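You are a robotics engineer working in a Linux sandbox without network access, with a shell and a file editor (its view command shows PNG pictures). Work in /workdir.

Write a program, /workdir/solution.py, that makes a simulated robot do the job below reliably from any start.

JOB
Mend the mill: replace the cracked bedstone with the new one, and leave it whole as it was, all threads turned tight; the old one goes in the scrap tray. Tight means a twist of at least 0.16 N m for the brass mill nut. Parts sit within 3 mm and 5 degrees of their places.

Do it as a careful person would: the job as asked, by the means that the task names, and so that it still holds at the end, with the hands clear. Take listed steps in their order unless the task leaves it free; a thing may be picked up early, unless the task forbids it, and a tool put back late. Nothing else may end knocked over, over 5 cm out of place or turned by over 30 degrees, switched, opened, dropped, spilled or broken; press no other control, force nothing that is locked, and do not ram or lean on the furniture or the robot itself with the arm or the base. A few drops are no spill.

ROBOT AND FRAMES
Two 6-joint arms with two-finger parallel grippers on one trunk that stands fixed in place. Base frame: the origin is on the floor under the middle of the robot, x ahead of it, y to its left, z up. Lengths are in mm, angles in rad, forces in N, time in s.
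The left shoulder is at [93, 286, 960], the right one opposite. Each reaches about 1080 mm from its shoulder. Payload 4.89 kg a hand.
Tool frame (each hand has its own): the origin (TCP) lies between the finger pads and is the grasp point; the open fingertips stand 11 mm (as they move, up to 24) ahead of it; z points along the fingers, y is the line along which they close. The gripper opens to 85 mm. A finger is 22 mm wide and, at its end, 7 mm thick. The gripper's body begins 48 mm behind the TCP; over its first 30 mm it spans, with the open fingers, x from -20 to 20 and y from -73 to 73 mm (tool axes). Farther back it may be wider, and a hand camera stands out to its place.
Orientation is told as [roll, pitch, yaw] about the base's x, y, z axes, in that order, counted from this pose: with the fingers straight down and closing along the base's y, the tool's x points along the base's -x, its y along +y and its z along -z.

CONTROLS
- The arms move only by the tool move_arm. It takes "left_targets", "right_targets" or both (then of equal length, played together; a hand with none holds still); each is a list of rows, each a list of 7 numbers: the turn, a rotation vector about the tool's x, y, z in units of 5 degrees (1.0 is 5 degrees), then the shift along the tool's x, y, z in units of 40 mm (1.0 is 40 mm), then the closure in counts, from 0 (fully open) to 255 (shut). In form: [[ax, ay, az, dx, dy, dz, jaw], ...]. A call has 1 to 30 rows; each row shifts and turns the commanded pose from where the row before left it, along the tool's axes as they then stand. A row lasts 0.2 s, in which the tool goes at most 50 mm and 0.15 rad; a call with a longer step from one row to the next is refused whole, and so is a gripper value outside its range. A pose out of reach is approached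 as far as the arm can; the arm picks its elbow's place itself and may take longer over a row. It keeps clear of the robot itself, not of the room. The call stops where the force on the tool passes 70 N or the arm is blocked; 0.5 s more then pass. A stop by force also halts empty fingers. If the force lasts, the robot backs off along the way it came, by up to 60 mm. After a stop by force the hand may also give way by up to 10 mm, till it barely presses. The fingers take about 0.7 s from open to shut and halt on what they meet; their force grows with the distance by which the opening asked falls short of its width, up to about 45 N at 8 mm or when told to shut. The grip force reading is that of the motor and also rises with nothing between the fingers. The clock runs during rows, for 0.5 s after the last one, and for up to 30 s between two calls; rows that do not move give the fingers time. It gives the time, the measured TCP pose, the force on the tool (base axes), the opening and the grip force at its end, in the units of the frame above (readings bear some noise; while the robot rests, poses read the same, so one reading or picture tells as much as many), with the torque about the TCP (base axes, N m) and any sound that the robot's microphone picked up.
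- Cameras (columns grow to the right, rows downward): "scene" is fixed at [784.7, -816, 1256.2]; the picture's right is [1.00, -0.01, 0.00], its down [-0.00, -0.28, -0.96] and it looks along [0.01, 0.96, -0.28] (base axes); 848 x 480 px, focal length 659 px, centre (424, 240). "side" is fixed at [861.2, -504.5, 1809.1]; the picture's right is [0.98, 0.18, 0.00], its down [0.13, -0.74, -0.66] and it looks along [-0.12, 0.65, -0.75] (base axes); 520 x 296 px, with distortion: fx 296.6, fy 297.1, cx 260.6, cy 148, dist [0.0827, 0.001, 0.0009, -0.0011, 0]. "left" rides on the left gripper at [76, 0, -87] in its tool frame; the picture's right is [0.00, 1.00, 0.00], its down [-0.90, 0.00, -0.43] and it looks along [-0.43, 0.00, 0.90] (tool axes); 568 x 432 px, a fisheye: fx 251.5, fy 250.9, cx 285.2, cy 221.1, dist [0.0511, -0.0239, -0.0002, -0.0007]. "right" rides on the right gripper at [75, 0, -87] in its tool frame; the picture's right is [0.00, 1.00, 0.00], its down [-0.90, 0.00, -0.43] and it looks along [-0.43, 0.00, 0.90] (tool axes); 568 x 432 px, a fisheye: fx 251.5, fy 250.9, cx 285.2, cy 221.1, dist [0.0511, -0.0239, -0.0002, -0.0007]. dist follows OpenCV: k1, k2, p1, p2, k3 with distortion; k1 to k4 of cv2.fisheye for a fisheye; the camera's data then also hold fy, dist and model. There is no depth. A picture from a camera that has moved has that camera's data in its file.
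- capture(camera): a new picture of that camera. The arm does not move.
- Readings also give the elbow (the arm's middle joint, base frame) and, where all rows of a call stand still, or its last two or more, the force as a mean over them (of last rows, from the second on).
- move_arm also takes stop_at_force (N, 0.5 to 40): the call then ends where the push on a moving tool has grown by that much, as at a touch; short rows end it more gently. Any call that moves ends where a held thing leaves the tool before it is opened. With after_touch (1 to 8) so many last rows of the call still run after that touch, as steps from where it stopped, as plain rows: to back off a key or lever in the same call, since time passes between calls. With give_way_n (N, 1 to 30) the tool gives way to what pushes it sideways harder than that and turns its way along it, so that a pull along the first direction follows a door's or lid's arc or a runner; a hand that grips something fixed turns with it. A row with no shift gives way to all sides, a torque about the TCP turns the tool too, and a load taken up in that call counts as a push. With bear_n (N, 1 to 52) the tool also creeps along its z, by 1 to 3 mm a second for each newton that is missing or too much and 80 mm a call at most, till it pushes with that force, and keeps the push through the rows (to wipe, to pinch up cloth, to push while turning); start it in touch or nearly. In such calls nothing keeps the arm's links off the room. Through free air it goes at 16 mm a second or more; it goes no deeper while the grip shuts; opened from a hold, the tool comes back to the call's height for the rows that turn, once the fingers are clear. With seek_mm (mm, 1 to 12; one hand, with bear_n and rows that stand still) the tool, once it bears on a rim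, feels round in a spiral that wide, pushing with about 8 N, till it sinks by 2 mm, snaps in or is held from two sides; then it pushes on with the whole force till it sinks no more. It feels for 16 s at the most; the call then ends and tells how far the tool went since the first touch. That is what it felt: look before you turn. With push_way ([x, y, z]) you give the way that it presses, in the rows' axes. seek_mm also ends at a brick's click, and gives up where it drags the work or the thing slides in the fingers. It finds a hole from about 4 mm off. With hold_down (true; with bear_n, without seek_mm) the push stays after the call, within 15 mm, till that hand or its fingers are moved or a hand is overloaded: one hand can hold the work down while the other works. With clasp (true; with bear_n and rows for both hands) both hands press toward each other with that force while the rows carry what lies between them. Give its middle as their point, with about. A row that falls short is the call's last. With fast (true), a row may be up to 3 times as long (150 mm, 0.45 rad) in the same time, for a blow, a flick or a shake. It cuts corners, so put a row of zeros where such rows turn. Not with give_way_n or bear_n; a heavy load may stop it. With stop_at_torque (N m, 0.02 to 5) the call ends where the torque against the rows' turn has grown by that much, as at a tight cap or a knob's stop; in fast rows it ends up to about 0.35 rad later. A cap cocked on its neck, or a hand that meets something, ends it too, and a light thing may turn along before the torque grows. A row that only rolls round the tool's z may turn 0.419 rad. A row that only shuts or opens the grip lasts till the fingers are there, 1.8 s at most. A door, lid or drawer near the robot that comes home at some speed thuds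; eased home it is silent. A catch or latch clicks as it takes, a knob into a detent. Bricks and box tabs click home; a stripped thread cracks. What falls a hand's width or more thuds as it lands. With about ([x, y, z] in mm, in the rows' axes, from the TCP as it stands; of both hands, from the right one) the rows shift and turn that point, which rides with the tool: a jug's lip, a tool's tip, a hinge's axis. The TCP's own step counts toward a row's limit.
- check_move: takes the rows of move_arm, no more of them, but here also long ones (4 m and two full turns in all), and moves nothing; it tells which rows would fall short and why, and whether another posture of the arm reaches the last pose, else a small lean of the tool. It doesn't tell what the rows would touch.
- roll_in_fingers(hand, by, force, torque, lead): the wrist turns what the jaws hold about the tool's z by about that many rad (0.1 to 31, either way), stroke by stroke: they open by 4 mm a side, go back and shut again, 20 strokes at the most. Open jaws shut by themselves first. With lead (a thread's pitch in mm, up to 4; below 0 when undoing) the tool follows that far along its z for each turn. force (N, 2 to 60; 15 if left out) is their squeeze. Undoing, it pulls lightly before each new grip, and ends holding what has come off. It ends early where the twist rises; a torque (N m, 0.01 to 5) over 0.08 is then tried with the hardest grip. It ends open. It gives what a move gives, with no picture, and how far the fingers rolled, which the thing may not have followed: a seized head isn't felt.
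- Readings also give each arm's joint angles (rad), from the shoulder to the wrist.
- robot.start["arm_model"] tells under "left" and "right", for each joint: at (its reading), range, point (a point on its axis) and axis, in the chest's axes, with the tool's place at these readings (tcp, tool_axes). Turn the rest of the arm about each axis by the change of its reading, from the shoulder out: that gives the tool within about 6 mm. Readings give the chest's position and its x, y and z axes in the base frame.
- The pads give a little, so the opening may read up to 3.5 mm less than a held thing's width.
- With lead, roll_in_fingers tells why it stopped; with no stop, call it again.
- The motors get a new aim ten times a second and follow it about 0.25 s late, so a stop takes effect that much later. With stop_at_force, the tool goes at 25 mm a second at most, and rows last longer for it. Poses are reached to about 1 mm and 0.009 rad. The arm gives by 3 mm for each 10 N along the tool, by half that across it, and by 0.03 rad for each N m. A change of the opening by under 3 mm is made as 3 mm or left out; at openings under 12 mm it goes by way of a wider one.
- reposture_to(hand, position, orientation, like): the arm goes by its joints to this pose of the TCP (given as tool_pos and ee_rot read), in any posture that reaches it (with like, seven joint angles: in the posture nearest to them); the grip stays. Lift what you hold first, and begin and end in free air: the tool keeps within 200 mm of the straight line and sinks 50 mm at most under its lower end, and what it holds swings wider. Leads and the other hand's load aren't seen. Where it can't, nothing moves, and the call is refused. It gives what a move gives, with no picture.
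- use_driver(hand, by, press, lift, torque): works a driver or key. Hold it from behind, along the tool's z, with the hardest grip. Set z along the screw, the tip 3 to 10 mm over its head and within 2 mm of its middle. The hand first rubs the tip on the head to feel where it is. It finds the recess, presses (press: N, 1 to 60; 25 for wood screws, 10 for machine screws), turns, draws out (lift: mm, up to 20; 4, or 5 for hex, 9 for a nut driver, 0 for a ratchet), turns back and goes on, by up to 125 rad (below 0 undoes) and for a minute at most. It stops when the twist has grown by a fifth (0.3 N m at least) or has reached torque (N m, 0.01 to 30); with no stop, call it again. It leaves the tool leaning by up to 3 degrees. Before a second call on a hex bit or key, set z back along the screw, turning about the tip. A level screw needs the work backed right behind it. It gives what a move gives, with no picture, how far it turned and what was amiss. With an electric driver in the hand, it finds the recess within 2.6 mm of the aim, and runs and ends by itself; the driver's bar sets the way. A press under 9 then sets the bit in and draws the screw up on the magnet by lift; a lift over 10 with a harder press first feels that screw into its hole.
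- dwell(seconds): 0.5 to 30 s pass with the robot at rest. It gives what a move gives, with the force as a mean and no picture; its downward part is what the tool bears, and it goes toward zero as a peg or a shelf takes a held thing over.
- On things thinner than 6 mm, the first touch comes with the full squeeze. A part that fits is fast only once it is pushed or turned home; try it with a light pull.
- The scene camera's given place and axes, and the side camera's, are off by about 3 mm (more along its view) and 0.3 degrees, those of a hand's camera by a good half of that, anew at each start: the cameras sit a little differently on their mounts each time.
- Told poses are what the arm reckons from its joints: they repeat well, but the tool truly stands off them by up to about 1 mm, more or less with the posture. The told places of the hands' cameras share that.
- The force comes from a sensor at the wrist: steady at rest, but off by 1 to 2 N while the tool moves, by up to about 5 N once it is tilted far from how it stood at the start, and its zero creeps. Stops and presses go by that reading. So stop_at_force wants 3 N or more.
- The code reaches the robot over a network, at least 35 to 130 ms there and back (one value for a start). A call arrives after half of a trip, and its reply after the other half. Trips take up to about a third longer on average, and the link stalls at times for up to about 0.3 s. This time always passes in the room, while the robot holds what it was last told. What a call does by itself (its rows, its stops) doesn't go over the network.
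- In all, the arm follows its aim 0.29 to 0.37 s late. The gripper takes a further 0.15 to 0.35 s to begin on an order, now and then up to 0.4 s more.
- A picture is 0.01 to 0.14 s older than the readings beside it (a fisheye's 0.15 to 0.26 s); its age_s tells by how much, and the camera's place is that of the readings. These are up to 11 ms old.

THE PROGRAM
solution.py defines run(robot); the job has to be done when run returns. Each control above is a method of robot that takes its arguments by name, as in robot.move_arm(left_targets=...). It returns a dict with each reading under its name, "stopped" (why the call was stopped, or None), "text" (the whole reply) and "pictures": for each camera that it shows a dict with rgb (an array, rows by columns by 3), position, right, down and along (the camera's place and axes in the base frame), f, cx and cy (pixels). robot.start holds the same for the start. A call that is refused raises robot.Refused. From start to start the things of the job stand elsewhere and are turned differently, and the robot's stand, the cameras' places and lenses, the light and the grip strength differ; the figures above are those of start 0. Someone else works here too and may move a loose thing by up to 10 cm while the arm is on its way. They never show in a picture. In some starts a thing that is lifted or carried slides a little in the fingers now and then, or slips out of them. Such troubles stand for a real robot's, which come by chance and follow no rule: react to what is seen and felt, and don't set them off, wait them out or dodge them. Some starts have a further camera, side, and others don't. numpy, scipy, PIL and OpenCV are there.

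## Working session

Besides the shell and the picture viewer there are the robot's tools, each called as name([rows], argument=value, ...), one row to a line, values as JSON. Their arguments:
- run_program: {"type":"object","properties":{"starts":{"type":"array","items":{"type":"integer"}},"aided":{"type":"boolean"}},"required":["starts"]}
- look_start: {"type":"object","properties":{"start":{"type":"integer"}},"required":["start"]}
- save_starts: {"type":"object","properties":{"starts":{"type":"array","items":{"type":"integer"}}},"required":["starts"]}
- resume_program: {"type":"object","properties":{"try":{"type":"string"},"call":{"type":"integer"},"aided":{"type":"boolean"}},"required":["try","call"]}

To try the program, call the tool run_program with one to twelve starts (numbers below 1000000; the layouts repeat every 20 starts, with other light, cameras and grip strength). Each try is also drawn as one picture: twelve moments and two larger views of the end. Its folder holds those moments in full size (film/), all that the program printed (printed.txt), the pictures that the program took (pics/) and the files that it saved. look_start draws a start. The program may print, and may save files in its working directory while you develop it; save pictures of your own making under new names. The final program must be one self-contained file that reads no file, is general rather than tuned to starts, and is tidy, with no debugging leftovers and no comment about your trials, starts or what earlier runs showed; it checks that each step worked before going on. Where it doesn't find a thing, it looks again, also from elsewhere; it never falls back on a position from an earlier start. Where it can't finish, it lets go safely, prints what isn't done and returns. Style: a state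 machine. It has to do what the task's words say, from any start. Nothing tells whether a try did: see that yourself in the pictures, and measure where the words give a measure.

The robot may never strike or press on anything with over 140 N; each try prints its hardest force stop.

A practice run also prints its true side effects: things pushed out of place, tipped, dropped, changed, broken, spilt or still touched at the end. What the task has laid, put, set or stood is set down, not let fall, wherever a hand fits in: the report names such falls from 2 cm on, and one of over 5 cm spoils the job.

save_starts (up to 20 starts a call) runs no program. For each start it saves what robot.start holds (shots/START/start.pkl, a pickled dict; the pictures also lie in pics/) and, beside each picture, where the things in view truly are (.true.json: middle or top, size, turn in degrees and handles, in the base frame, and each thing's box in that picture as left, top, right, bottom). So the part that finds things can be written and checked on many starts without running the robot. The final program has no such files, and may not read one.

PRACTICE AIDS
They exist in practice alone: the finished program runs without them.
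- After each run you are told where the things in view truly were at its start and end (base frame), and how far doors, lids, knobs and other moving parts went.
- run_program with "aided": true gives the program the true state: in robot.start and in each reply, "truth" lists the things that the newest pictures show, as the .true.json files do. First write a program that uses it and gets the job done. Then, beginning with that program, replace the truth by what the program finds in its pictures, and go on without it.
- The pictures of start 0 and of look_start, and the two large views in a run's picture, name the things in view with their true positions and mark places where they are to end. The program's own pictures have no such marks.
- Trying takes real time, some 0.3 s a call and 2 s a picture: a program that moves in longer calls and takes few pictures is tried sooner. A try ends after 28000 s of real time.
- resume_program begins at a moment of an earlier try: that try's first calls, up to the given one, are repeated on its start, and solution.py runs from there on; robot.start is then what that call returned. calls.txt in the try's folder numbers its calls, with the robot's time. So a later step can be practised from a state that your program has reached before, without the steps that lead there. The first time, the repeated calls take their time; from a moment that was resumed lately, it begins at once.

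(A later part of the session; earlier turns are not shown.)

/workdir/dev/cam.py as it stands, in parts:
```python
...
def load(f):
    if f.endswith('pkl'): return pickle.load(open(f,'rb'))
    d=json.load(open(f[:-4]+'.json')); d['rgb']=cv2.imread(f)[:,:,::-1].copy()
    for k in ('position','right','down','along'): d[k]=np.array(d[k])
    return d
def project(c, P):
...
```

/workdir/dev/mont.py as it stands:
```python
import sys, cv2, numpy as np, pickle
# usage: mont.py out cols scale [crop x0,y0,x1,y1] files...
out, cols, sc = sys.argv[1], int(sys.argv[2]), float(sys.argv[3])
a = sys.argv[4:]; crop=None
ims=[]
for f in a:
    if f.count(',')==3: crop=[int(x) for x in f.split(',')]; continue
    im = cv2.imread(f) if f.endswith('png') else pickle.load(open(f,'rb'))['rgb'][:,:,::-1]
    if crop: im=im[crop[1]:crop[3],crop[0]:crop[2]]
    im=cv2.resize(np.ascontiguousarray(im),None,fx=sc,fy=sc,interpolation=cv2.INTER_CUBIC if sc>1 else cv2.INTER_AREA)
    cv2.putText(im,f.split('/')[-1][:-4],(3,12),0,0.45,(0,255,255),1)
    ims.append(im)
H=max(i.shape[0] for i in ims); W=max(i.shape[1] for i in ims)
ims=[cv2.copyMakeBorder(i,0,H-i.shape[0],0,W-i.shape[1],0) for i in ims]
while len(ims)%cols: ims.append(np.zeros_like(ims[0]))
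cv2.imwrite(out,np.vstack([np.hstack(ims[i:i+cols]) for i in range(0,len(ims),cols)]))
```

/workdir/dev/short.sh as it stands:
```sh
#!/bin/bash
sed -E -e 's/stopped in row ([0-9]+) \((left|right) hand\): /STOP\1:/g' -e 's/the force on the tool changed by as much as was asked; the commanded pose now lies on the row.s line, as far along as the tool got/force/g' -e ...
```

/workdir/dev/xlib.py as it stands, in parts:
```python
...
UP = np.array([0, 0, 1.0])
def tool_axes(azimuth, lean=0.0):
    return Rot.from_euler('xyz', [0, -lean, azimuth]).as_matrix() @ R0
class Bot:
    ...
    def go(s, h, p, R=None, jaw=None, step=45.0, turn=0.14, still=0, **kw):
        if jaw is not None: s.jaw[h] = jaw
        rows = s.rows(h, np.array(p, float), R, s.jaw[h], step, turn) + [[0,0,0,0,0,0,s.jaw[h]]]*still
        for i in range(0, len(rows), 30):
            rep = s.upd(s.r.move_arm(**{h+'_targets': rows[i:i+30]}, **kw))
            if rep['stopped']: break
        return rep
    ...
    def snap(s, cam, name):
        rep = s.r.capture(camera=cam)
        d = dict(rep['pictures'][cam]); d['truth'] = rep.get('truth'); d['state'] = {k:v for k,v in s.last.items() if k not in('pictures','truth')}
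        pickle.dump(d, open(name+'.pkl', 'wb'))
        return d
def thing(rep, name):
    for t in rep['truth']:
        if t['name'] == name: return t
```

View /workdir/v/m.png

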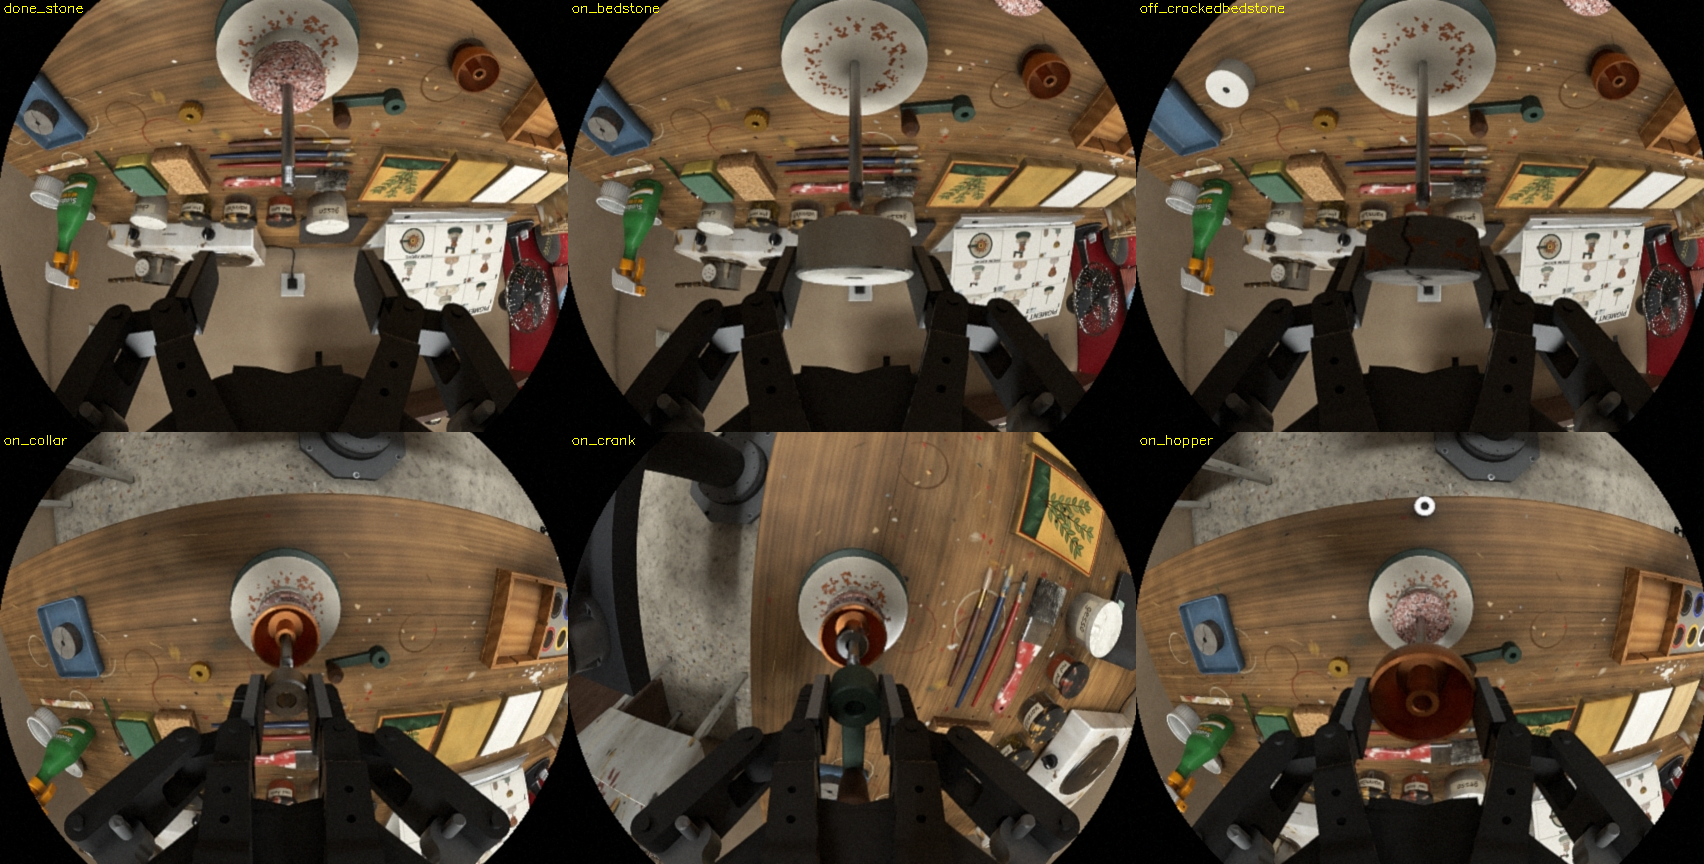

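```bash
cd /workdir/runs; ../dev/short.sh 003_start5/printed.txt 170 | sed -n '36,43p;76,79p' | cut -c1-170; grep -n -i -E "hardest|stops so far" 003_start5/printed.txt | head -3 | cut -c1-420; awk '$2>105 && $2<126' 003_start5/calls.txt | tr '\n' ';'; python3 ../dev/mont.py ../v/m.png 3 0.66 003_start5/film/0[23456]_*.png 003_start5/put_nut.pkl; ls 003_start5/film
```

```text
 pull t 110.5 [745.4,305.3,993.1] [0,-0.002,2.784] F [0.1,-0.2,-1.1] T [0.05,0.02,0] open 28.7 36.4
    [('nut',[745,305,972],24,0),('mill',[745,305,884],-23,0),('crank',[774,292,952],-23,5)]
 pull2 t 111.4 [745.5,305.2,994.4] [0,-0.002,2.782] F [-0.1,-0.1,-1] T [0.04,0,-0.01] open 28.7 36.4
nut up t 113.2 [745.3,305,1019.4] [0,-0.003,2.782] F [-0.2,-0.1,-0.9] T [0.03,-0.01,0] open 28.7 36.7
    [('nut',[746,305,998],-134,0)]
down brass mill nut want 827.1 t 122.6 [838.5,314.8,852] [0.075,0.513,0.398] F [180.7,-48,285] T [0.6,27.8,4.62] open 28.7 36.8 STOP1:force
    [('nut',[813,326,808],-107,0),('mill',[732,302,885],-20,1)]
    [('mill',[732,302,885],-20,1)]
    [('scrap',[950,62,804],-5,None)]
down cracked bedstone want 829.9 t 228.5 [945.6,54.6,878.3] [0.002,-0.764,-0.256] F [-1.8,2.6,-4] T [-0.3,-0.32,-0.24] open 55.1 39.4 STOP5:the arm was blocked; the comma
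    [('bedstone',[952,52,815],-31,0),('mill',[732,306,887],-20,3)]
    [('bedstone',[858,180,811],-47,0)]
43:    stopped in row 1 (left hand): the force on the tool changed by as much as was asked; the commanded pose now lies on the row's line, as far along as the tool got | ["stops so far: 1, the hardest at 293 N\nstopped in row 1 (left hand): the force on the tool changed by as much as was asked; the commanded pose now lies on the row's line, as far along as the tool got"] 
49:    None | ['stops so far: 1, the hardest at 293 N'] 
52:    stopped in row 7 (left hand): the force on the tool changed by as much as was asked; the commanded pose now lies on the row's line, as far along as the tool got | ["stops so far: 1, the hardest at 293 N\nstopped in row 7 (left hand): the force on the tool changed by as much as was asked; the commanded pose now lies on the row's line, as far along as the tool got"] 
59 106.0 s move_arm;60 109.6 s move_arm;61 110.5 s move_arm;62 111.4 s move_arm;63 113.2 s move_arm;64 115.3 s move_arm;65 115.4 s capture;66 117.0 s move_arm;67 121.0 s move_arm;68 122.6 s move_arm;69 124.4 s move_arm;70 125.3 s move_arm;71 125.4 s capture;00_0s.png
01_27s.png
02_52s.png
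03_70s.png
04_93s.png
05_117s.png
06_146s.png
07_187s.png
08_235s.png
09_285s.png
10_354s.png
11_414s.png
```

View /workdir/v/m.png

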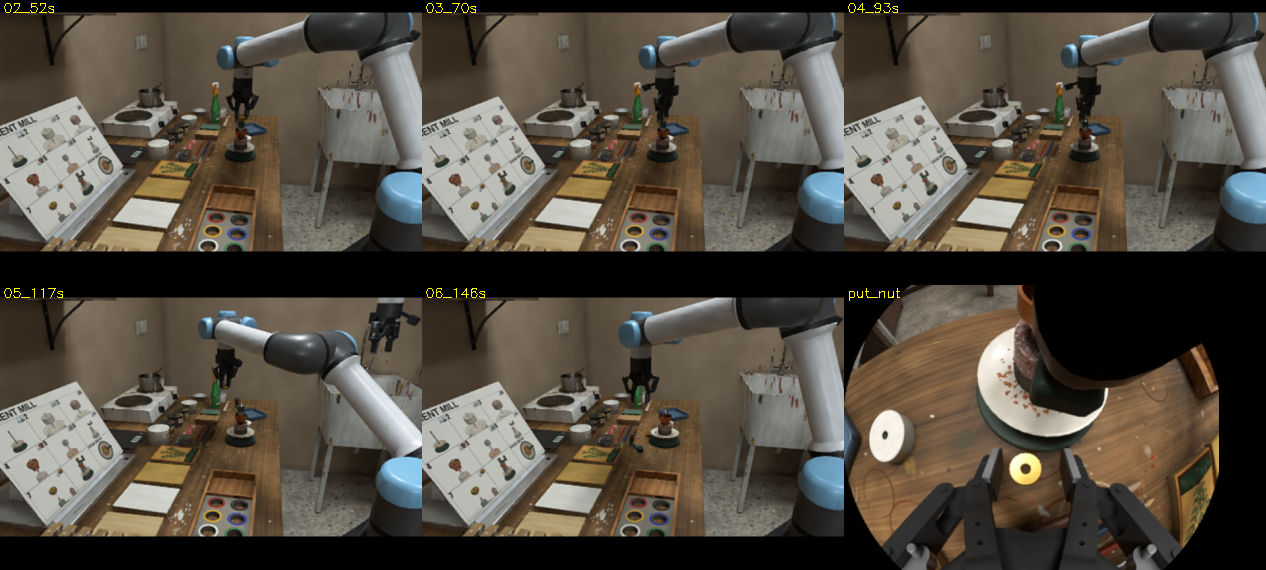

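```bash
cd /workdir
grep -h " first" runs/003_*/printed.txt | cut -c1-140
cat > dev/crops.py <<'EOF'
import sys,glob; sys.path.insert(0,'/workdir/dev')
from cam import *
names=['brass mill nut','steel collar','green crank','copper hopper','red runner stone','bedstone']
rows=[]
for n in names:
    row=[]
    for r in sorted(glob.glob('/workdir/runs/003_*')):
        k=0
        for f in ('put_stone','pre_crackedbedstone','see_'+n.split()[-1],'put_'+n.split()[-1],'done_bedstone','s0','s1','c1'):
            try: c=load(f'{r}/{f}.pkl')
            except: continue
            t=[t for t in c['truth'] if t['name']==n]
            if not t or not 790<t[0]['centre'][2]<830 or k>=4: continue
            u,v=project(c,t[0]['centre']); s=int(max(22,48*251/np.linalg.norm(t[0]['centre']-c['position'])))
            if not (20<u<548 and 10<v<330): continue
            row.append(cv2.resize(cv2.getRectSubPix(np.ascontiguousarray(c['rgb'][:,:,::-1]),(2*s,2*s),(u,v)),(130,130),interpolation=cv2.INTER_CUBIC)); k+=1
        row+= [np.zeros((130,130,3),np.uint8)]*(4-k)
    rows.append(np.hstack(row))
cv2.imwrite('/workdir/v/m.png',np.vstack(rows))
EOF
python3 dev/crops.py
```

```text
 first t 33.0 [686.9, 220.8, 982.2] [0.0, 0.007, -2.449] F [-0.1, -0.2, 0.4] T [0.04, -0.03, -0.08] open 30.0 37.7 None
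 first t 33.1 [559.1, -307.3, 982.6] [0.002, 0.002, -2.398] F [-0.3, 3.9, -0.2] T [0.1, 0.04, -0.18] open 28.8 30.0 None
 first t 33.7 [745.4, 305.2, 981.6] [-0.002, 0.002, -2.321] F [-0.1, 0.3, 0.2] T [0.02, 0.03, -0.11] open 29.3 43.1 None
```

View /workdir/v/m.png

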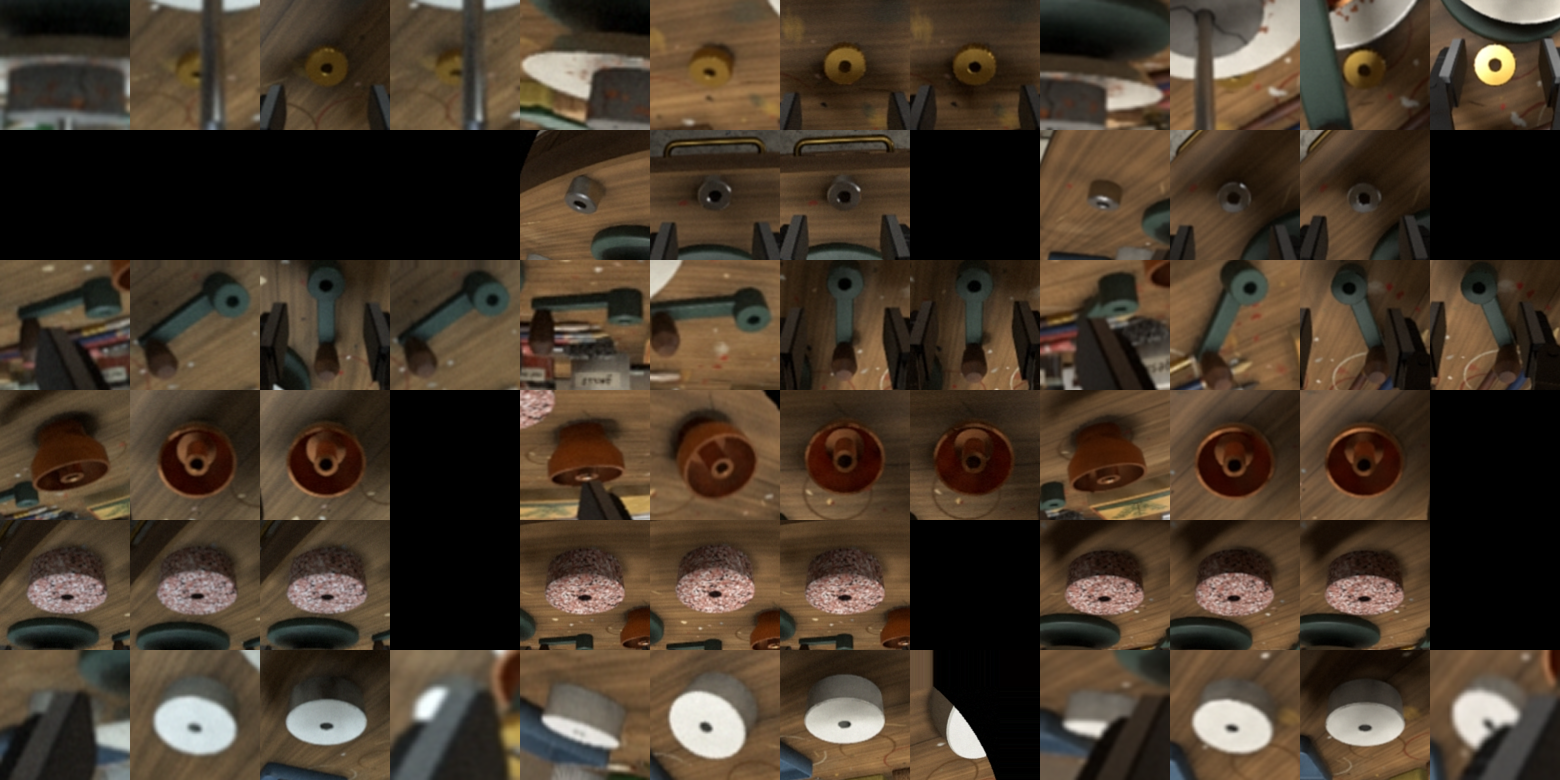

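```bash
cd /workdir/dev && cat > e3.py <<'EOF'
def run(robot):
    b = Bot(robot)
    m = np.array(thing(robot.start, 'green mill')['centre'][:2]+[800.0])
    h='left' if m[1]>0 else 'right'; sg=1 if h=='left' else -1
    o='right' if sg>0 else 'left'
    pickle.dump({k:v for k,v in robot.start.items()}, open('start.pkl','wb'))
    b.go(o,[420,-430*sg,1200])
    d=m[:2]-[60,420*sg]; az=math.atan2(d[1],d[0])+sg*math.asin(134/np.linalg.norm(d))
    def view(name,da,cam,z,lean=0.0):
        a=az+da; u=np.array([math.cos(a),math.sin(a),0]); v=np.cross(UP,u)
        p=m+u*cam[0]+v*cam[1]+UP*z
        r=p[:2]-[60,420*sg]; lim=800 if z>250 else 900
        if np.linalg.norm(r)>lim: p[:2]-=r*(1-lim/np.linalg.norm(r))
        b.go(h,p,tool_axes(a,lean),turn=0.145); b.snap(h,name)
    view('A',1.05,(20,110),300)
    view('B',0,(-6,0),210,0.75)
    view('C',0,(50,0),300)
    view('D',-1.05,(20,-110),300)
    view('E',-2.75,(0,0),215)
EOF
cat xlib.py e3.py > ../solution.py
```

```text
(no output)
```

run_program(starts=[21,24,29,30,31,32,33,35,36,37,38,39], aided=true)

```text
start 21: the program ran to its end; ended at 17 s after 11 calls; force stops 0; side effects: none; picture: runs/004_start21/film.png
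truly, at the start (base frame, mm): green mill middle [744.0, 233.0, 884.0], turned -25.0 degrees; bedstone middle [873.0, 173.0, 811.0], turned 57.0 degrees; red runner stone middle [744.0, 233.0, 873.0], turned -25.0 degrees; copper hopper middle [744.0, 233.0, 901.0], turned -25.0 degrees; steel collar middle [744.0, 233.0, 925.0], turned -25.0 degrees; green crank middle [773.0, 220.0, 953.0], turned -25.0 degrees; brass mill nut middle [744.0, 233.0, 963.0], turned -25.0 degrees; cracked bedstone middle [744.0, 233.0, 851.0], turned -25.0 degrees; scrap top [909.0, 53.0, 804.0], turned 45.0 degrees
truly, at the end (base frame, mm): green mill middle [744.0, 233.0, 884.0], turned -25.0 degrees; bedstone middle [873.0, 173.0, 811.0], turned 57.0 degrees; red runner stone middle [744.0, 233.0, 873.0], turned -25.0 degrees; copper hopper middle [744.0, 233.0, 901.0], turned -25.0 degrees; steel collar middle [744.0, 233.0, 925.0], turned -25.0 degrees; green crank middle [773.0, 220.0, 953.0], turned -25.0 degrees; brass mill nut middle [744.0, 233.0, 963.0], turned -25.0 degrees; cracked bedstone middle [744.0, 233.0, 851.0], turned -25.0 degrees; scrap top [909.0, 53.0, 804.0], turned 45.0 degrees; agate burnisher middle [762.0, 395.0, 806.0], turned 135.0 degrees; varnish brush middle [792.0, 406.0, 806.0], turned 135.0 degrees; sanding block middle [926.0, 304.0, 815.0], turned 45.0 degrees; bole brush middle [810.0, 428.0, 805.0], turned 135.0 degrees; sponge middle [983.0, 247.0, 816.0]; scrap tray middle [909.0, 53.0, 811.0], turned 45.0 degrees; flat gesso brush middle [845.0, 463.0, 808.0], turned 135.0 degrees
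truly, parts that move: water mister trigger turns from 0 (shut) to 20 (open) degrees: -0 at the start, -0 to -0 on the way, -0 at the end

start 24: the program ran to its end; ended at 15 s after 11 calls; force stops 0; side effects: none; picture: runs/004_start24/film.png
truly, at the start (base frame, mm): green mill middle [732.0, 234.0, 884.0], turned -120.0 degrees; bedstone middle [927.0, 211.0, 811.0], turned 15.0 degrees; red runner stone middle [732.0, 234.0, 873.0], turned -120.0 degrees; copper hopper middle [732.0, 234.0, 901.0], turned -120.0 degrees; steel collar middle [732.0, 234.0, 925.0], turned -120.0 degrees; green crank middle [716.0, 207.0, 953.0], turned -120.0 degrees; brass mill nut middle [732.0, 234.0, 963.0], turned -120.0 degrees; cracked bedstone middle [732.0, 234.0, 851.0], turned -120.0 degrees; scrap top [952.0, 24.0, 804.0], turned 139.0 degrees; beech paint case middle [438.0, 594.0, 817.0], turned -45.0 degrees
truly, at the end (base frame, mm): green mill middle [732.0, 234.0, 884.0], turned -120.0 degrees; bedstone middle [927.0, 211.0, 811.0], turned 15.0 degrees; red runner stone middle [732.0, 234.0, 873.0], turned -120.0 degrees; copper hopper middle [732.0, 234.0, 901.0], turned -120.0 degrees; steel collar middle [732.0, 234.0, 925.0], turned -120.0 degrees; green crank middle [716.0, 207.0, 953.0], turned -120.0 degrees; brass mill nut middle [732.0, 234.0, 963.0], turned -120.0 degrees; cracked bedstone middle [732.0, 234.0, 851.0], turned -120.0 degrees; scrap top [952.0, 24.0, 804.0], turned 139.0 degrees; agate burnisher middle [868.0, 359.0, 806.0], turned 135.0 degrees; varnish brush middle [898.0, 371.0, 806.0], turned 135.0 degrees; bole brush middle [916.0, 392.0, 805.0], turned 135.0 degrees; flat gesso brush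 middle [951.0, 428.0, 808.0], turned 135.0 degrees; sanding block middle [1032.0, 269.0, 815.0], turned 45.0 degrees; scrap tray middle [952.0, 24.0, 811.0], turned 139.0 degrees; card drawer middle [825.0, 333.0, 670.0], slid to 0.0 (shut 0.0, open 340.0)
truly, parts that move: card drawer slides from 0 (shut) to 340 (open) mm: 0 at the start, 0 to 0 on the way, 0 at the end

start 29: the program ran to its end; ended at 15 s after 11 calls; force stops 0; side effects: none; picture: runs/004_start29/film.png
truly, at the start (base frame, mm): green mill middle [777.0, 333.0, 884.0], turned -102.0 degrees; bedstone middle [888.0, 178.0, 811.0], turned -1.0 degrees; red runner stone middle [777.0, 333.0, 873.0], turned -102.0 degrees; copper hopper middle [777.0, 333.0, 901.0], turned -102.0 degrees; steel collar middle [777.0, 333.0, 925.0], turned -102.0 degrees; green crank middle [770.0, 302.0, 953.0], turned -102.0 degrees; brass mill nut middle [777.0, 333.0, 963.0], turned -102.0 degrees; cracked bedstone middle [777.0, 333.0, 851.0], turned -102.0 degrees; scrap top [1050.0, 53.0, 804.0], turned 45.0 degrees; beech paint case middle [474.0, 629.0, 817.0], turned -45.0 degrees
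truly, at the end (base frame, mm): green mill middle [777.0, 333.0, 884.0], turned -102.0 degrees; bedstone middle [888.0, 178.0, 811.0], turned -1.0 degrees; red runner stone middle [777.0, 333.0, 873.0], turned -102.0 degrees; copper hopper middle [777.0, 333.0, 901.0], turned -102.0 degrees; steel collar middle [777.0, 333.0, 925.0], turned -102.0 degrees; green crank middle [770.0, 302.0, 953.0], turned -102.0 degrees; brass mill nut middle [777.0, 333.0, 963.0], turned -102.0 degrees; cracked bedstone middle [777.0, 333.0, 851.0], turned -102.0 degrees; scrap top [1050.0, 53.0, 804.0], turned 45.0 degrees; agate burnisher middle [904.0, 395.0, 806.0], turned 135.0 degrees; varnish brush middle [933.0, 406.0, 806.0], turned 135.0 degrees; bole brush middle [951.0, 428.0, 805.0], turned 135.0 degrees; flat gesso brush middle [986.0, 463.0, 808.0], turned 135.0 degrees; finished olive panel middle [834.0, 601.0, 809.0], turned -47.0 degrees; sanding block middle [1068.0, 304.0, 815.0], turned 45.0 degrees; card drawer middle [860.0, 369.0, 670.0], slid to 0.0 (shut 0.0, open 340.0)
truly, parts that move: card drawer slides from 0 (shut) to 340 (open) mm: 0 at the start, 0 to 0 on the way, 0 at the end

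start 30: the program ran to its end; ended at 16 s after 11 calls; force stops 0; side effects: none; picture: runs/004_start30/film.png
truly, at the start (base frame, mm): green mill middle [735.0, 363.0, 884.0], turned -59.0 degrees; bedstone middle [761.0, 207.0, 811.0], turned 140.0 degrees; red runner stone middle [735.0, 363.0, 873.0], turned -59.0 degrees; copper hopper middle [735.0, 363.0, 901.0], turned -59.0 degrees; steel collar middle [735.0, 363.0, 925.0], turned -59.0 degrees; green crank middle [751.0, 336.0, 953.0], turned -59.0 degrees; brass mill nut middle [735.0, 363.0, 963.0], turned -59.0 degrees; cracked bedstone middle [735.0, 363.0, 851.0], turned -59.0 degrees; scrap top [947.0, 146.0, 804.0], turned 166.0 degrees; beech paint case middle [403.0, 700.0, 817.0], turned -45.0 degrees; gilded panel middle [665.0, 771.0, 809.0], turned -44.0 degrees; finished olive panel middle [764.0, 672.0, 809.0], turned -47.0 degrees
truly, at the end (base frame, mm): green mill middle [735.0, 363.0, 884.0], turned -59.0 degrees; bedstone middle [761.0, 207.0, 811.0], turned 140.0 degrees; red runner stone middle [735.0, 363.0, 873.0], turned -59.0 degrees; copper hopper middle [735.0, 363.0, 901.0], turned -59.0 degrees; steel collar middle [735.0, 363.0, 925.0], turned -59.0 degrees; green crank middle [751.0, 336.0, 953.0], turned -59.0 degrees; brass mill nut middle [735.0, 363.0, 963.0], turned -59.0 degrees; cracked bedstone middle [735.0, 363.0, 851.0], turned -59.0 degrees; scrap top [947.0, 146.0, 804.0], turned 166.0 degrees; agate burnisher middle [833.0, 465.0, 806.0], turned 135.0 degrees; varnish brush middle [862.0, 477.0, 806.0], turned 135.0 degrees; bole brush middle [880.0, 498.0, 805.0], turned 135.0 degrees; flat gesso brush middle [916.0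, 534.0, 808.0], turned 135.0 degrees; sanding block middle [997.0, 375.0, 815.0], turned 45.0 degrees; card drawer middle [790.0, 440.0, 670.0], slid to 0.0 (shut 0.0, open 340.0); scrap tray middle [947.0, 146.0, 811.0], turned 166.0 degrees
truly, parts that move: card drawer slides from 0 (shut) to 340 (open) mm: 0 at the start, 0 to 0 on the way, 0 at the end

start 31: the program ran to its end; ended at 15 s after 11 calls; force stops 0; side effects: none; picture: runs/004_start31/film.png
truly, at the start (base frame, mm): green mill middle [811.0, 133.0, 884.0], turned -18.0 degrees; bedstone middle [945.0, 0.0, 811.0], turned -57.0 degrees; red runner stone middle [811.0, 133.0, 873.0], turned -18.0 degrees; copper hopper middle [811.0, 133.0, 901.0], turned -18.0 degrees; steel collar middle [811.0, 133.0, 925.0], turned -18.0 degrees; green crank middle [842.0, 124.0, 953.0], turned -18.0 degrees; brass mill nut middle [811.0, 133.0, 963.0], turned -18.0 degrees; cracked bedstone middle [811.0, 133.0, 851.0], turned -18.0 degrees; scrap top [1050.0, -88.0, 804.0], turned 45.0 degrees
truly, at the end (base frame, mm): green mill middle [811.0, 133.0, 884.0], turned -18.0 degrees; bedstone middle [945.0, 0.0, 811.0], turned -57.0 degrees; red runner stone middle [811.0, 133.0, 873.0], turned -18.0 degrees; copper hopper middle [811.0, 133.0, 901.0], turned -18.0 degrees; steel collar middle [811.0, 133.0, 925.0], turned -18.0 degrees; green crank middle [842.0, 124.0, 953.0], turned -18.0 degrees; brass mill nut middle [811.0, 133.0, 963.0], turned -18.0 degrees; cracked bedstone middle [811.0, 133.0, 851.0], turned -18.0 degrees; scrap top [1050.0, -88.0, 804.0], turned 45.0 degrees; agate burnisher middle [904.0, 253.0, 806.0], turned 135.0 degrees;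 varnish brush middle [933.0, 265.0, 806.0], turned 135.0 degrees; bole brush middle [951.0, 286.0, 805.0], turned 135.0 degrees; sanding block middle [1068.0, 163.0, 815.0], turned 45.0 degrees; flat gesso brush middle [986.0, 322.0, 808.0], turned 135.0 degrees; card drawer middle [860.0, 227.0, 670.0], slid to 0.0 (shut 0.0, open 340.0); sponge middle [1124.0, 106.0, 816.0]
truly, parts that move: card drawer slides from 0 (shut) to 340 (open) mm: 0 at the start, 0 to 0 on the way, 0 at the end

start 32: the program ran to its end; ended at 15 s after 11 calls; force stops 0; side effects: none; picture: runs/004_start32/film.png
truly, at the start (base frame, mm): green mill middle [622.0, -259.0, 884.0], turned -102.0 degrees; bedstone middle [613.0, -585.0, 811.0], turned -145.0 degrees; red runner stone middle [622.0, -259.0, 873.0], turned -102.0 degrees; copper hopper middle [622.0, -259.0, 901.0], turned -102.0 degrees; steel collar middle [622.0, -259.0, 925.0], turned -102.0 degrees; green crank middle [615.0, -290.0, 953.0], turned -102.0 degrees; brass mill nut middle [622.0, -259.0, 963.0], turned -102.0 degrees; cracked bedstone middle [622.0, -259.0, 851.0], turned -102.0 degrees; scrap top [630.0, -705.0, 804.0], turned 0.0 degrees; scrap tray middle [630.0, -705.0, 811.0], turned 0.0 degrees; beech paint case middle [630.0, 110.0, 817.0], turned -90.0 degrees; water mister trigger middle [825.0, -755.0, 980.0], turned to -0.0 degrees (shut 0.0, open 20.0)
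truly, at the end (base frame, mm): green mill middle [622.0, -259.0, 884.0], turned -102.0 degrees; bedstone middle [613.0, -585.0, 811.0], turned -145.0 degrees; red runner stone middle [622.0, -259.0, 873.0], turned -102.0 degrees; copper hopper middle [622.0, -259.0, 901.0], turned -102.0 degrees; steel collar middle [622.0, -259.0, 925.0], turned -102.0 degrees; green crank middle [615.0, -290.0, 953.0], turned -102.0 degrees; brass mill nut middle [622.0, -259.0, 963.0], turned -102.0 degrees; cracked bedstone middle [622.0, -259.0, 851.0], turned -102.0 degrees; scrap top [630.0, -705.0, 804.0], turned 0.0 degrees; agate burnisher middle [768.0, -360.0, 806.0], turned 90.0 degrees; varnish brush middle [797.0, -373.0, 806.0], turned 90.0 degrees; bole brush middle [825.0, -370.0, 805.0], turned 90.0 degrees; finished olive panel middle [865.0, -165.0, 809.0], turned -92.0 degrees; flat gesso brush middle [875.0, -370.0, 808.0], turned 90.0 degrees; card drawer middle [719.0, -348.0, 670.0], slid to 0.0 (shut 0.0, open 340.0); gesso lid middle [975.0, -290.0, 858.0], turned -90.0 degrees
truly, parts that move: water mister trigger turns from 0 (shut) to 20 (open) degrees: -0 at the start, -0 to -0 on the way, -0 at the end; card drawer slides from 0 (shut) to 340 (open) mm: 0 at the start, 0 to 0 on the way, 0 at the end

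start 33: the program ran to its end; ended at 16 s after 11 calls; force stops 0; side effects: none; picture: runs/004_start33/film.png
truly, at the start (base frame, mm): green mill middle [687.0, 401.0, 884.0], turned -19.0 degrees; bedstone middle [781.0, 281.0, 811.0], turned -176.0 degrees; red runner stone middle [687.0, 401.0, 873.0], turned -19.0 degrees; copper hopper middle [687.0, 401.0, 901.0], turned -19.0 degrees; steel collar middle [687.0, 401.0, 925.0], turned -19.0 degrees; green crank middle [717.0, 391.0, 953.0], turned -19.0 degrees; brass mill nut middle [687.0, 401.0, 963.0], turned -19.0 degrees; cracked bedstone middle [687.0, 401.0, 851.0], turned -19.0 degrees; scrap top [979.0, 124.0, 804.0], turned 45.0 degrees; beech paint case middle [403.0, 700.0, 817.0], turned -45.0 degrees
truly, at the end (base frame, mm): green mill middle [687.0, 401.0, 884.0], turned -19.0 degrees; bedstone middle [781.0, 281.0, 811.0], turned -176.0 degrees; red runner stone middle [687.0, 401.0, 873.0], turned -19.0 degrees; copper hopper middle [687.0, 401.0, 901.0], turned -19.0 degrees; steel collar middle [687.0, 401.0, 925.0], turned -19.0 degrees; green crank middle [717.0, 391.0, 953.0], turned -19.0 degrees; brass mill nut middle [687.0, 401.0, 963.0], turned -19.0 degrees; cracked bedstone middle [687.0, 401.0, 851.0], turned -19.0 degrees; scrap top [979.0, 124.0, 804.0], turned 45.0 degrees; agate burnisher middle [833.0, 466.0, 806.0], turned 135.0 degrees; varnish brush middle [862.0, 477.0, 806.0], turned 135.0 degrees; bole brush middle [880.0, 499.0, 805.0], turned 135.0 degrees; flat gesso brush middle [915.0, 534.0, 808.0], turned 135.0 degrees; finished olive panel middle [763.0, 672.0, 809.0], turned -47.0 degrees; card drawer middle [789.0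, 440.0, 670.0], slid to 0.0 (shut 0.0, open 340.0); sanding block middle [997.0, 375.0, 815.0], turned 45.0 degrees
truly, parts that move: card drawer slides from 0 (shut) to 340 (open) mm: 0 at the start, 0 to 0 on the way, 0 at the end

start 35: the program ran to its end; ended at 15 s after 11 calls; force stops 0; side effects: none; picture: runs/004_start35/film.png
truly, at the start (base frame, mm): green mill middle [717.0, 268.0, 884.0], turned -23.0 degrees; bedstone middle [764.0, 48.0, 811.0], turned -143.0 degrees; red runner stone middle [717.0, 268.0, 873.0], turned -23.0 degrees; copper hopper middle [717.0, 268.0, 901.0], turned -23.0 degrees; steel collar middle [717.0, 268.0, 925.0], turned -23.0 degrees; green crank middle [746.0, 256.0, 953.0], turned -23.0 degrees; brass mill nut middle [717.0, 268.0, 963.0], turned -23.0 degrees; cracked bedstone middle [717.0, 268.0, 851.0], turned -23.0 degrees; scrap top [911.0, 43.0, 804.0], turned -137.0 degrees; gilded panel middle [629.0, 665.0, 809.0], turned -44.0 degrees; finished olive panel middle [728.0, 566.0, 809.0], turned -47.0 degrees; beech paint case middle [368.0, 594.0, 817.0], turned -45.0 degrees; gessoed panel middle [530.0, 764.0, 809.0], turned -46.0 degrees
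truly, at the end (base frame, mm): green mill middle [717.0, 268.0, 884.0], turned -23.0 degrees; bedstone middle [764.0, 48.0, 811.0], turned -143.0 degrees; red runner stone middle [717.0, 268.0, 873.0], turned -23.0 degrees; copper hopper middle [717.0, 268.0, 901.0], turned -23.0 degrees; steel collar middle [717.0, 268.0, 925.0], turned -23.0 degrees; green crank middle [746.0, 256.0, 953.0], turned -23.0 degrees; brass mill nut middle [717.0, 268.0, 963.0], turned -23.0 degrees; cracked bedstone middle [717.0, 268.0, 851.0], turned -23.0 degrees; scrap top [911.0, 43.0, 804.0], turned -137.0 degrees; agate burnisher middle [798.0, 359.0, 806.0], turned 135.0 degrees; varnish brush middle [827.0, 371.0, 806.0], turned 135.0 degrees; bole brush middle [845.0, 392.0, 805.0], turned 135.0 degrees; flat gesso brush middle [880.0, 428.0, 808.0], turned 135.0 degrees; sanding block middle [962.0, 269.0, 815.0], turned 45.0 degrees; card drawer middle [754.0, 333.0, 670.0], slid to 0.0 (shut 0.0, open 340.0); finished olive panel middle [728.0, 566.0, 809.0], turned -47.0 degrees
truly, parts that move: card drawer slides from 0 (shut) to 340 (open) mm: 0 at the start, 0 to 0 on the way, 0 at the end

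start 36: the program ran to its end; ended at 14 s after 11 calls; force stops 0; side effects: none; picture: runs/004_start36/film.png
truly, at the start (base frame, mm): green mill middle [761.0, 208.0, 884.0], turned -68.0 degrees; bedstone middle [866.0, 21.0, 811.0], turned -161.0 degrees; red runner stone middle [761.0, 208.0, 873.0], turned -68.0 degrees; copper hopper middle [761.0, 208.0, 901.0], turned -68.0 degrees; steel collar middle [761.0, 208.0, 925.0], turned -68.0 degrees; green crank middle [772.0, 179.0, 953.0], turned -68.0 degrees; brass mill nut middle [761.0, 208.0, 963.0], turned -68.0 degrees; cracked bedstone middle [761.0, 208.0, 851.0], turned -68.0 degrees; scrap top [1015.0, -53.0, 804.0], turned 45.0 degrees; beech paint case middle [438.0, 523.0, 817.0], turned -45.0 degrees
truly, at the end (base frame, mm): green mill middle [761.0, 208.0, 884.0], turned -68.0 degrees; bedstone middle [866.0, 21.0, 811.0], turned -161.0 degrees; red runner stone middle [761.0, 208.0, 873.0], turned -68.0 degrees; copper hopper middle [761.0, 208.0, 901.0], turned -68.0 degrees; steel collar middle [761.0, 208.0, 925.0], turned -68.0 degrees; green crank middle [772.0, 179.0, 953.0], turned -68.0 degrees; brass mill nut middle [761.0, 208.0, 963.0], turned -68.0 degrees; cracked bedstone middle [761.0, 208.0, 851.0], turned -68.0 degrees; scrap top [1015.0, -53.0, 804.0], turned 45.0 degrees; agate burnisher middle [868.0, 289.0, 806.0], turned 135.0 degrees; varnish brush middle [898.0, 300.0, 806.0], turned 135.0 degrees; bole brush middle [916.0, 322.0, 805.0], turned 135.0 degrees; flat gesso brush middle [951.0, 357.0, 808.0], turned 135.0 degrees; sanding block middle [1032.0, 198.0, 815.0], turned 45.0 degrees; finished olive panel middle [799.0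, 495.0, 809.0], turned -47.0 degrees; card drawer middle [825.0, 263.0, 670.0], slid to 0.0 (shut 0.0, open 340.0)
truly, parts that move: card drawer slides from 0 (shut) to 340 (open) mm: 0 at the start, 0 to 0 on the way, 0 at the end

start 37: the program ran to its end; ended at 16 s after 11 calls; force stops 0; side effects: none; picture: runs/004_start37/film.png
truly, at the start (base frame, mm): green mill middle [626.0, -305.0, 884.0], turned -104.0 degrees; bedstone middle [695.0, -487.0, 811.0], turned 155.0 degrees; red runner stone middle [626.0, -305.0, 873.0], turned -104.0 degrees; copper hopper middle [626.0, -305.0, 901.0], turned -104.0 degrees; steel collar middle [626.0, -305.0, 925.0], turned -104.0 degrees; green crank middle [618.0, -335.0, 953.0], turned -104.0 degrees; brass mill nut middle [626.0, -305.0, 963.0], turned -104.0 degrees; cracked bedstone middle [626.0, -305.0, 851.0], turned -104.0 degrees; scrap top [630.0, -605.0, 804.0], turned 0.0 degrees; water mister trigger middle [825.0, -655.0, 980.0], turned to -0.0 degrees (shut 0.0, open 20.0); scrap tray middle [630.0, -605.0, 811.0], turned 0.0 degrees; water mister middle [825.0, -685.0, 912.0], turned -90.0 degrees
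truly, at the end (base frame, mm): green mill middle [626.0, -305.0, 884.0], turned -104.0 degrees; bedstone middle [695.0, -487.0, 811.0], turned 155.0 degrees; red runner stone middle [626.0, -305.0, 873.0], turned -104.0 degrees; copper hopper middle [626.0, -305.0, 901.0], turned -104.0 degrees; steel collar middle [626.0, -305.0, 925.0], turned -104.0 degrees; green crank middle [618.0, -335.0, 953.0], turned -104.0 degrees; brass mill nut middle [626.0, -305.0, 963.0], turned -104.0 degrees; cracked bedstone middle [626.0, -305.0, 851.0], turned -104.0 degrees; scrap top [630.0, -605.0, 804.0], turned 0.0 degrees; agate burnisher middle [768.0, -260.0, 806.0], turned 90.0 degrees; varnish brush middle [797.0, -273.0, 806.0], turned 90.0 degrees; bole brush middle [825.0, -270.0, 805.0], turned 90.0 degrees; sanding block middle [820.0, -440.0, 815.0], turned 0.0 degrees; flat gesso brush middle [875.0, -270.0, 808.0], turned 90.0 degrees; sponge middle [820.0, -520.0, 816.0]; card drawer middle [719.0, -248.0, 670.0], slid to 0.0 (shut 0.0, open 340.0)
truly, parts that move: water mister trigger turns from 0 (shut) to 20 (open) degrees: -0 at the start, -0 to -0 on the way, -0 at the end; card drawer slides from 0 (shut) to 340 (open) mm: 0 at the start, 0 to 0 on the way, 0 at the end

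start 38: the program ran to its end; ended at 16 s after 11 calls; force stops 0; side effects: none; picture: runs/004_start38/film.png
truly, at the start (base frame, mm): green mill middle [556.0, -206.0, 884.0], turned -128.0 degrees; bedstone middle [536.0, -423.0, 811.0], turned -30.0 degrees; red runner stone middle [556.0, -206.0, 873.0], turned -128.0 degrees; copper hopper middle [556.0, -206.0, 901.0], turned -128.0 degrees; steel collar middle [556.0, -206.0, 925.0], turned -128.0 degrees; green crank middle [537.0, -231.0, 953.0], turned -128.0 degrees; brass mill nut middle [556.0, -206.0, 963.0], turned -128.0 degrees; cracked bedstone middle [556.0, -206.0, 851.0], turned -128.0 degrees; scrap top [580.0, -655.0, 804.0], turned 0.0 degrees; water mister trigger middle [775.0, -704.0, 980.0], turned to -0.0 degrees (shut 0.0, open 20.0); scrap tray middle [580.0, -655.0, 811.0], turned 0.0 degrees; water mister middle [775.0, -735.0, 912.0], turned -90.0 degrees; sponge middle [770.0, -570.0, 816.0]
truly, at the end (base frame, mm): green mill middle [556.0, -206.0, 884.0], turned -128.0 degrees; bedstone middle [536.0, -423.0, 811.0], turned -30.0 degrees; red runner stone middle [556.0, -206.0, 873.0], turned -128.0 degrees; copper hopper middle [556.0, -206.0, 901.0], turned -128.0 degrees; steel collar middle [556.0, -206.0, 925.0], turned -128.0 degrees; green crank middle [537.0, -231.0, 953.0], turned -128.0 degrees; brass mill nut middle [556.0, -206.0, 963.0], turned -128.0 degrees; cracked bedstone middle [556.0, -206.0, 851.0], turned -128.0 degrees; scrap top [580.0, -655.0, 804.0], turned 0.0 degrees; agate burnisher middle [718.0, -310.0, 806.0], turned 90.0 degrees; varnish brush middle [747.0, -323.0, 806.0], turned 90.0 degrees; bole brush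 middle [775.0, -320.0, 805.0], turned 90.0 degrees; finished olive panel middle [815.0, -115.0, 809.0], turned -92.0 degrees; flat gesso brush middle [825.0, -320.0, 808.0], turned 90.0 degrees; card drawer middle [669.0, -298.0, 670.0], slid to 0.0 (shut 0.0, open 340.0); gesso lid middle [925.0, -240.0, 858.0], turned -90.0 degrees
truly, parts that move: water mister trigger turns from 0 (shut) to 20 (open) degrees: -0 at the start, -0 to -0 on the way, -0 at the end; card drawer slides from 0 (shut) to 340 (open) mm: 0 at the start, 0 to 0 on the way, 0 at the end

start 39: the program ran to its end; ended at 15 s after 11 calls; force stops 0; side effects: none; picture: runs/004_start39/film.png
truly, at the start (base frame, mm): green mill middle [675.0, 313.0, 884.0], turned -83.0 degrees; bedstone middle [728.0, 156.0, 811.0], turned -99.0 degrees; red runner stone middle [675.0, 313.0, 873.0], turned -83.0 degrees; copper hopper middle [675.0, 313.0, 901.0], turned -83.0 degrees; steel collar middle [675.0, 313.0, 925.0], turned -83.0 degrees; green crank middle [679.0, 282.0, 953.0], turned -83.0 degrees; brass mill nut middle [675.0, 313.0, 963.0], turned -83.0 degrees; cracked bedstone middle [675.0, 313.0, 851.0], turned -83.0 degrees; scrap top [857.0, 72.0, 804.0], turned 1.0 degrees; beech paint case middle [332.0, 629.0, 817.0], turned -45.0 degrees
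truly, at the end (base frame, mm): green mill middle [675.0, 313.0, 884.0], turned -83.0 degrees; bedstone middle [728.0, 156.0, 811.0], turned -99.0 degrees; red runner stone middle [675.0, 313.0, 873.0], turned -83.0 degrees; copper hopper middle [675.0, 313.0, 901.0], turned -83.0 degrees; steel collar middle [675.0, 313.0, 925.0], turned -83.0 degrees; green crank middle [679.0, 282.0, 953.0], turned -83.0 degrees; brass mill nut middle [675.0, 313.0, 963.0], turned -83.0 degrees; cracked bedstone middle [675.0, 313.0, 851.0], turned -83.0 degrees; scrap top [857.0, 72.0, 804.0], turned 1.0 degrees; agate burnisher middle [762.0, 395.0, 806.0], turned 135.0 degrees; varnish brush middle [792.0, 406.0, 806.0], turned 135.0 degrees; bole brush middle [810.0, 428.0, 805.0], turned 135.0 degrees; flat gesso brush middle [845.0, 463.0, 808.0], turned 135.0 degrees; sanding block middle [926.0, 304.0, 815.0], turned 45.0 degrees; card drawer middle [719.0, 369.0, 670.0], slid to 0.0 (shut 0.0, open 340.0); finished olive panel middle [693.0, 601.0, 809.0], turned -47.0 degrees
truly, parts that move: card drawer slides from 0 (shut) to 340 (open) mm: 0 at the start, 0 to 0 on the way, 0 at the end
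```

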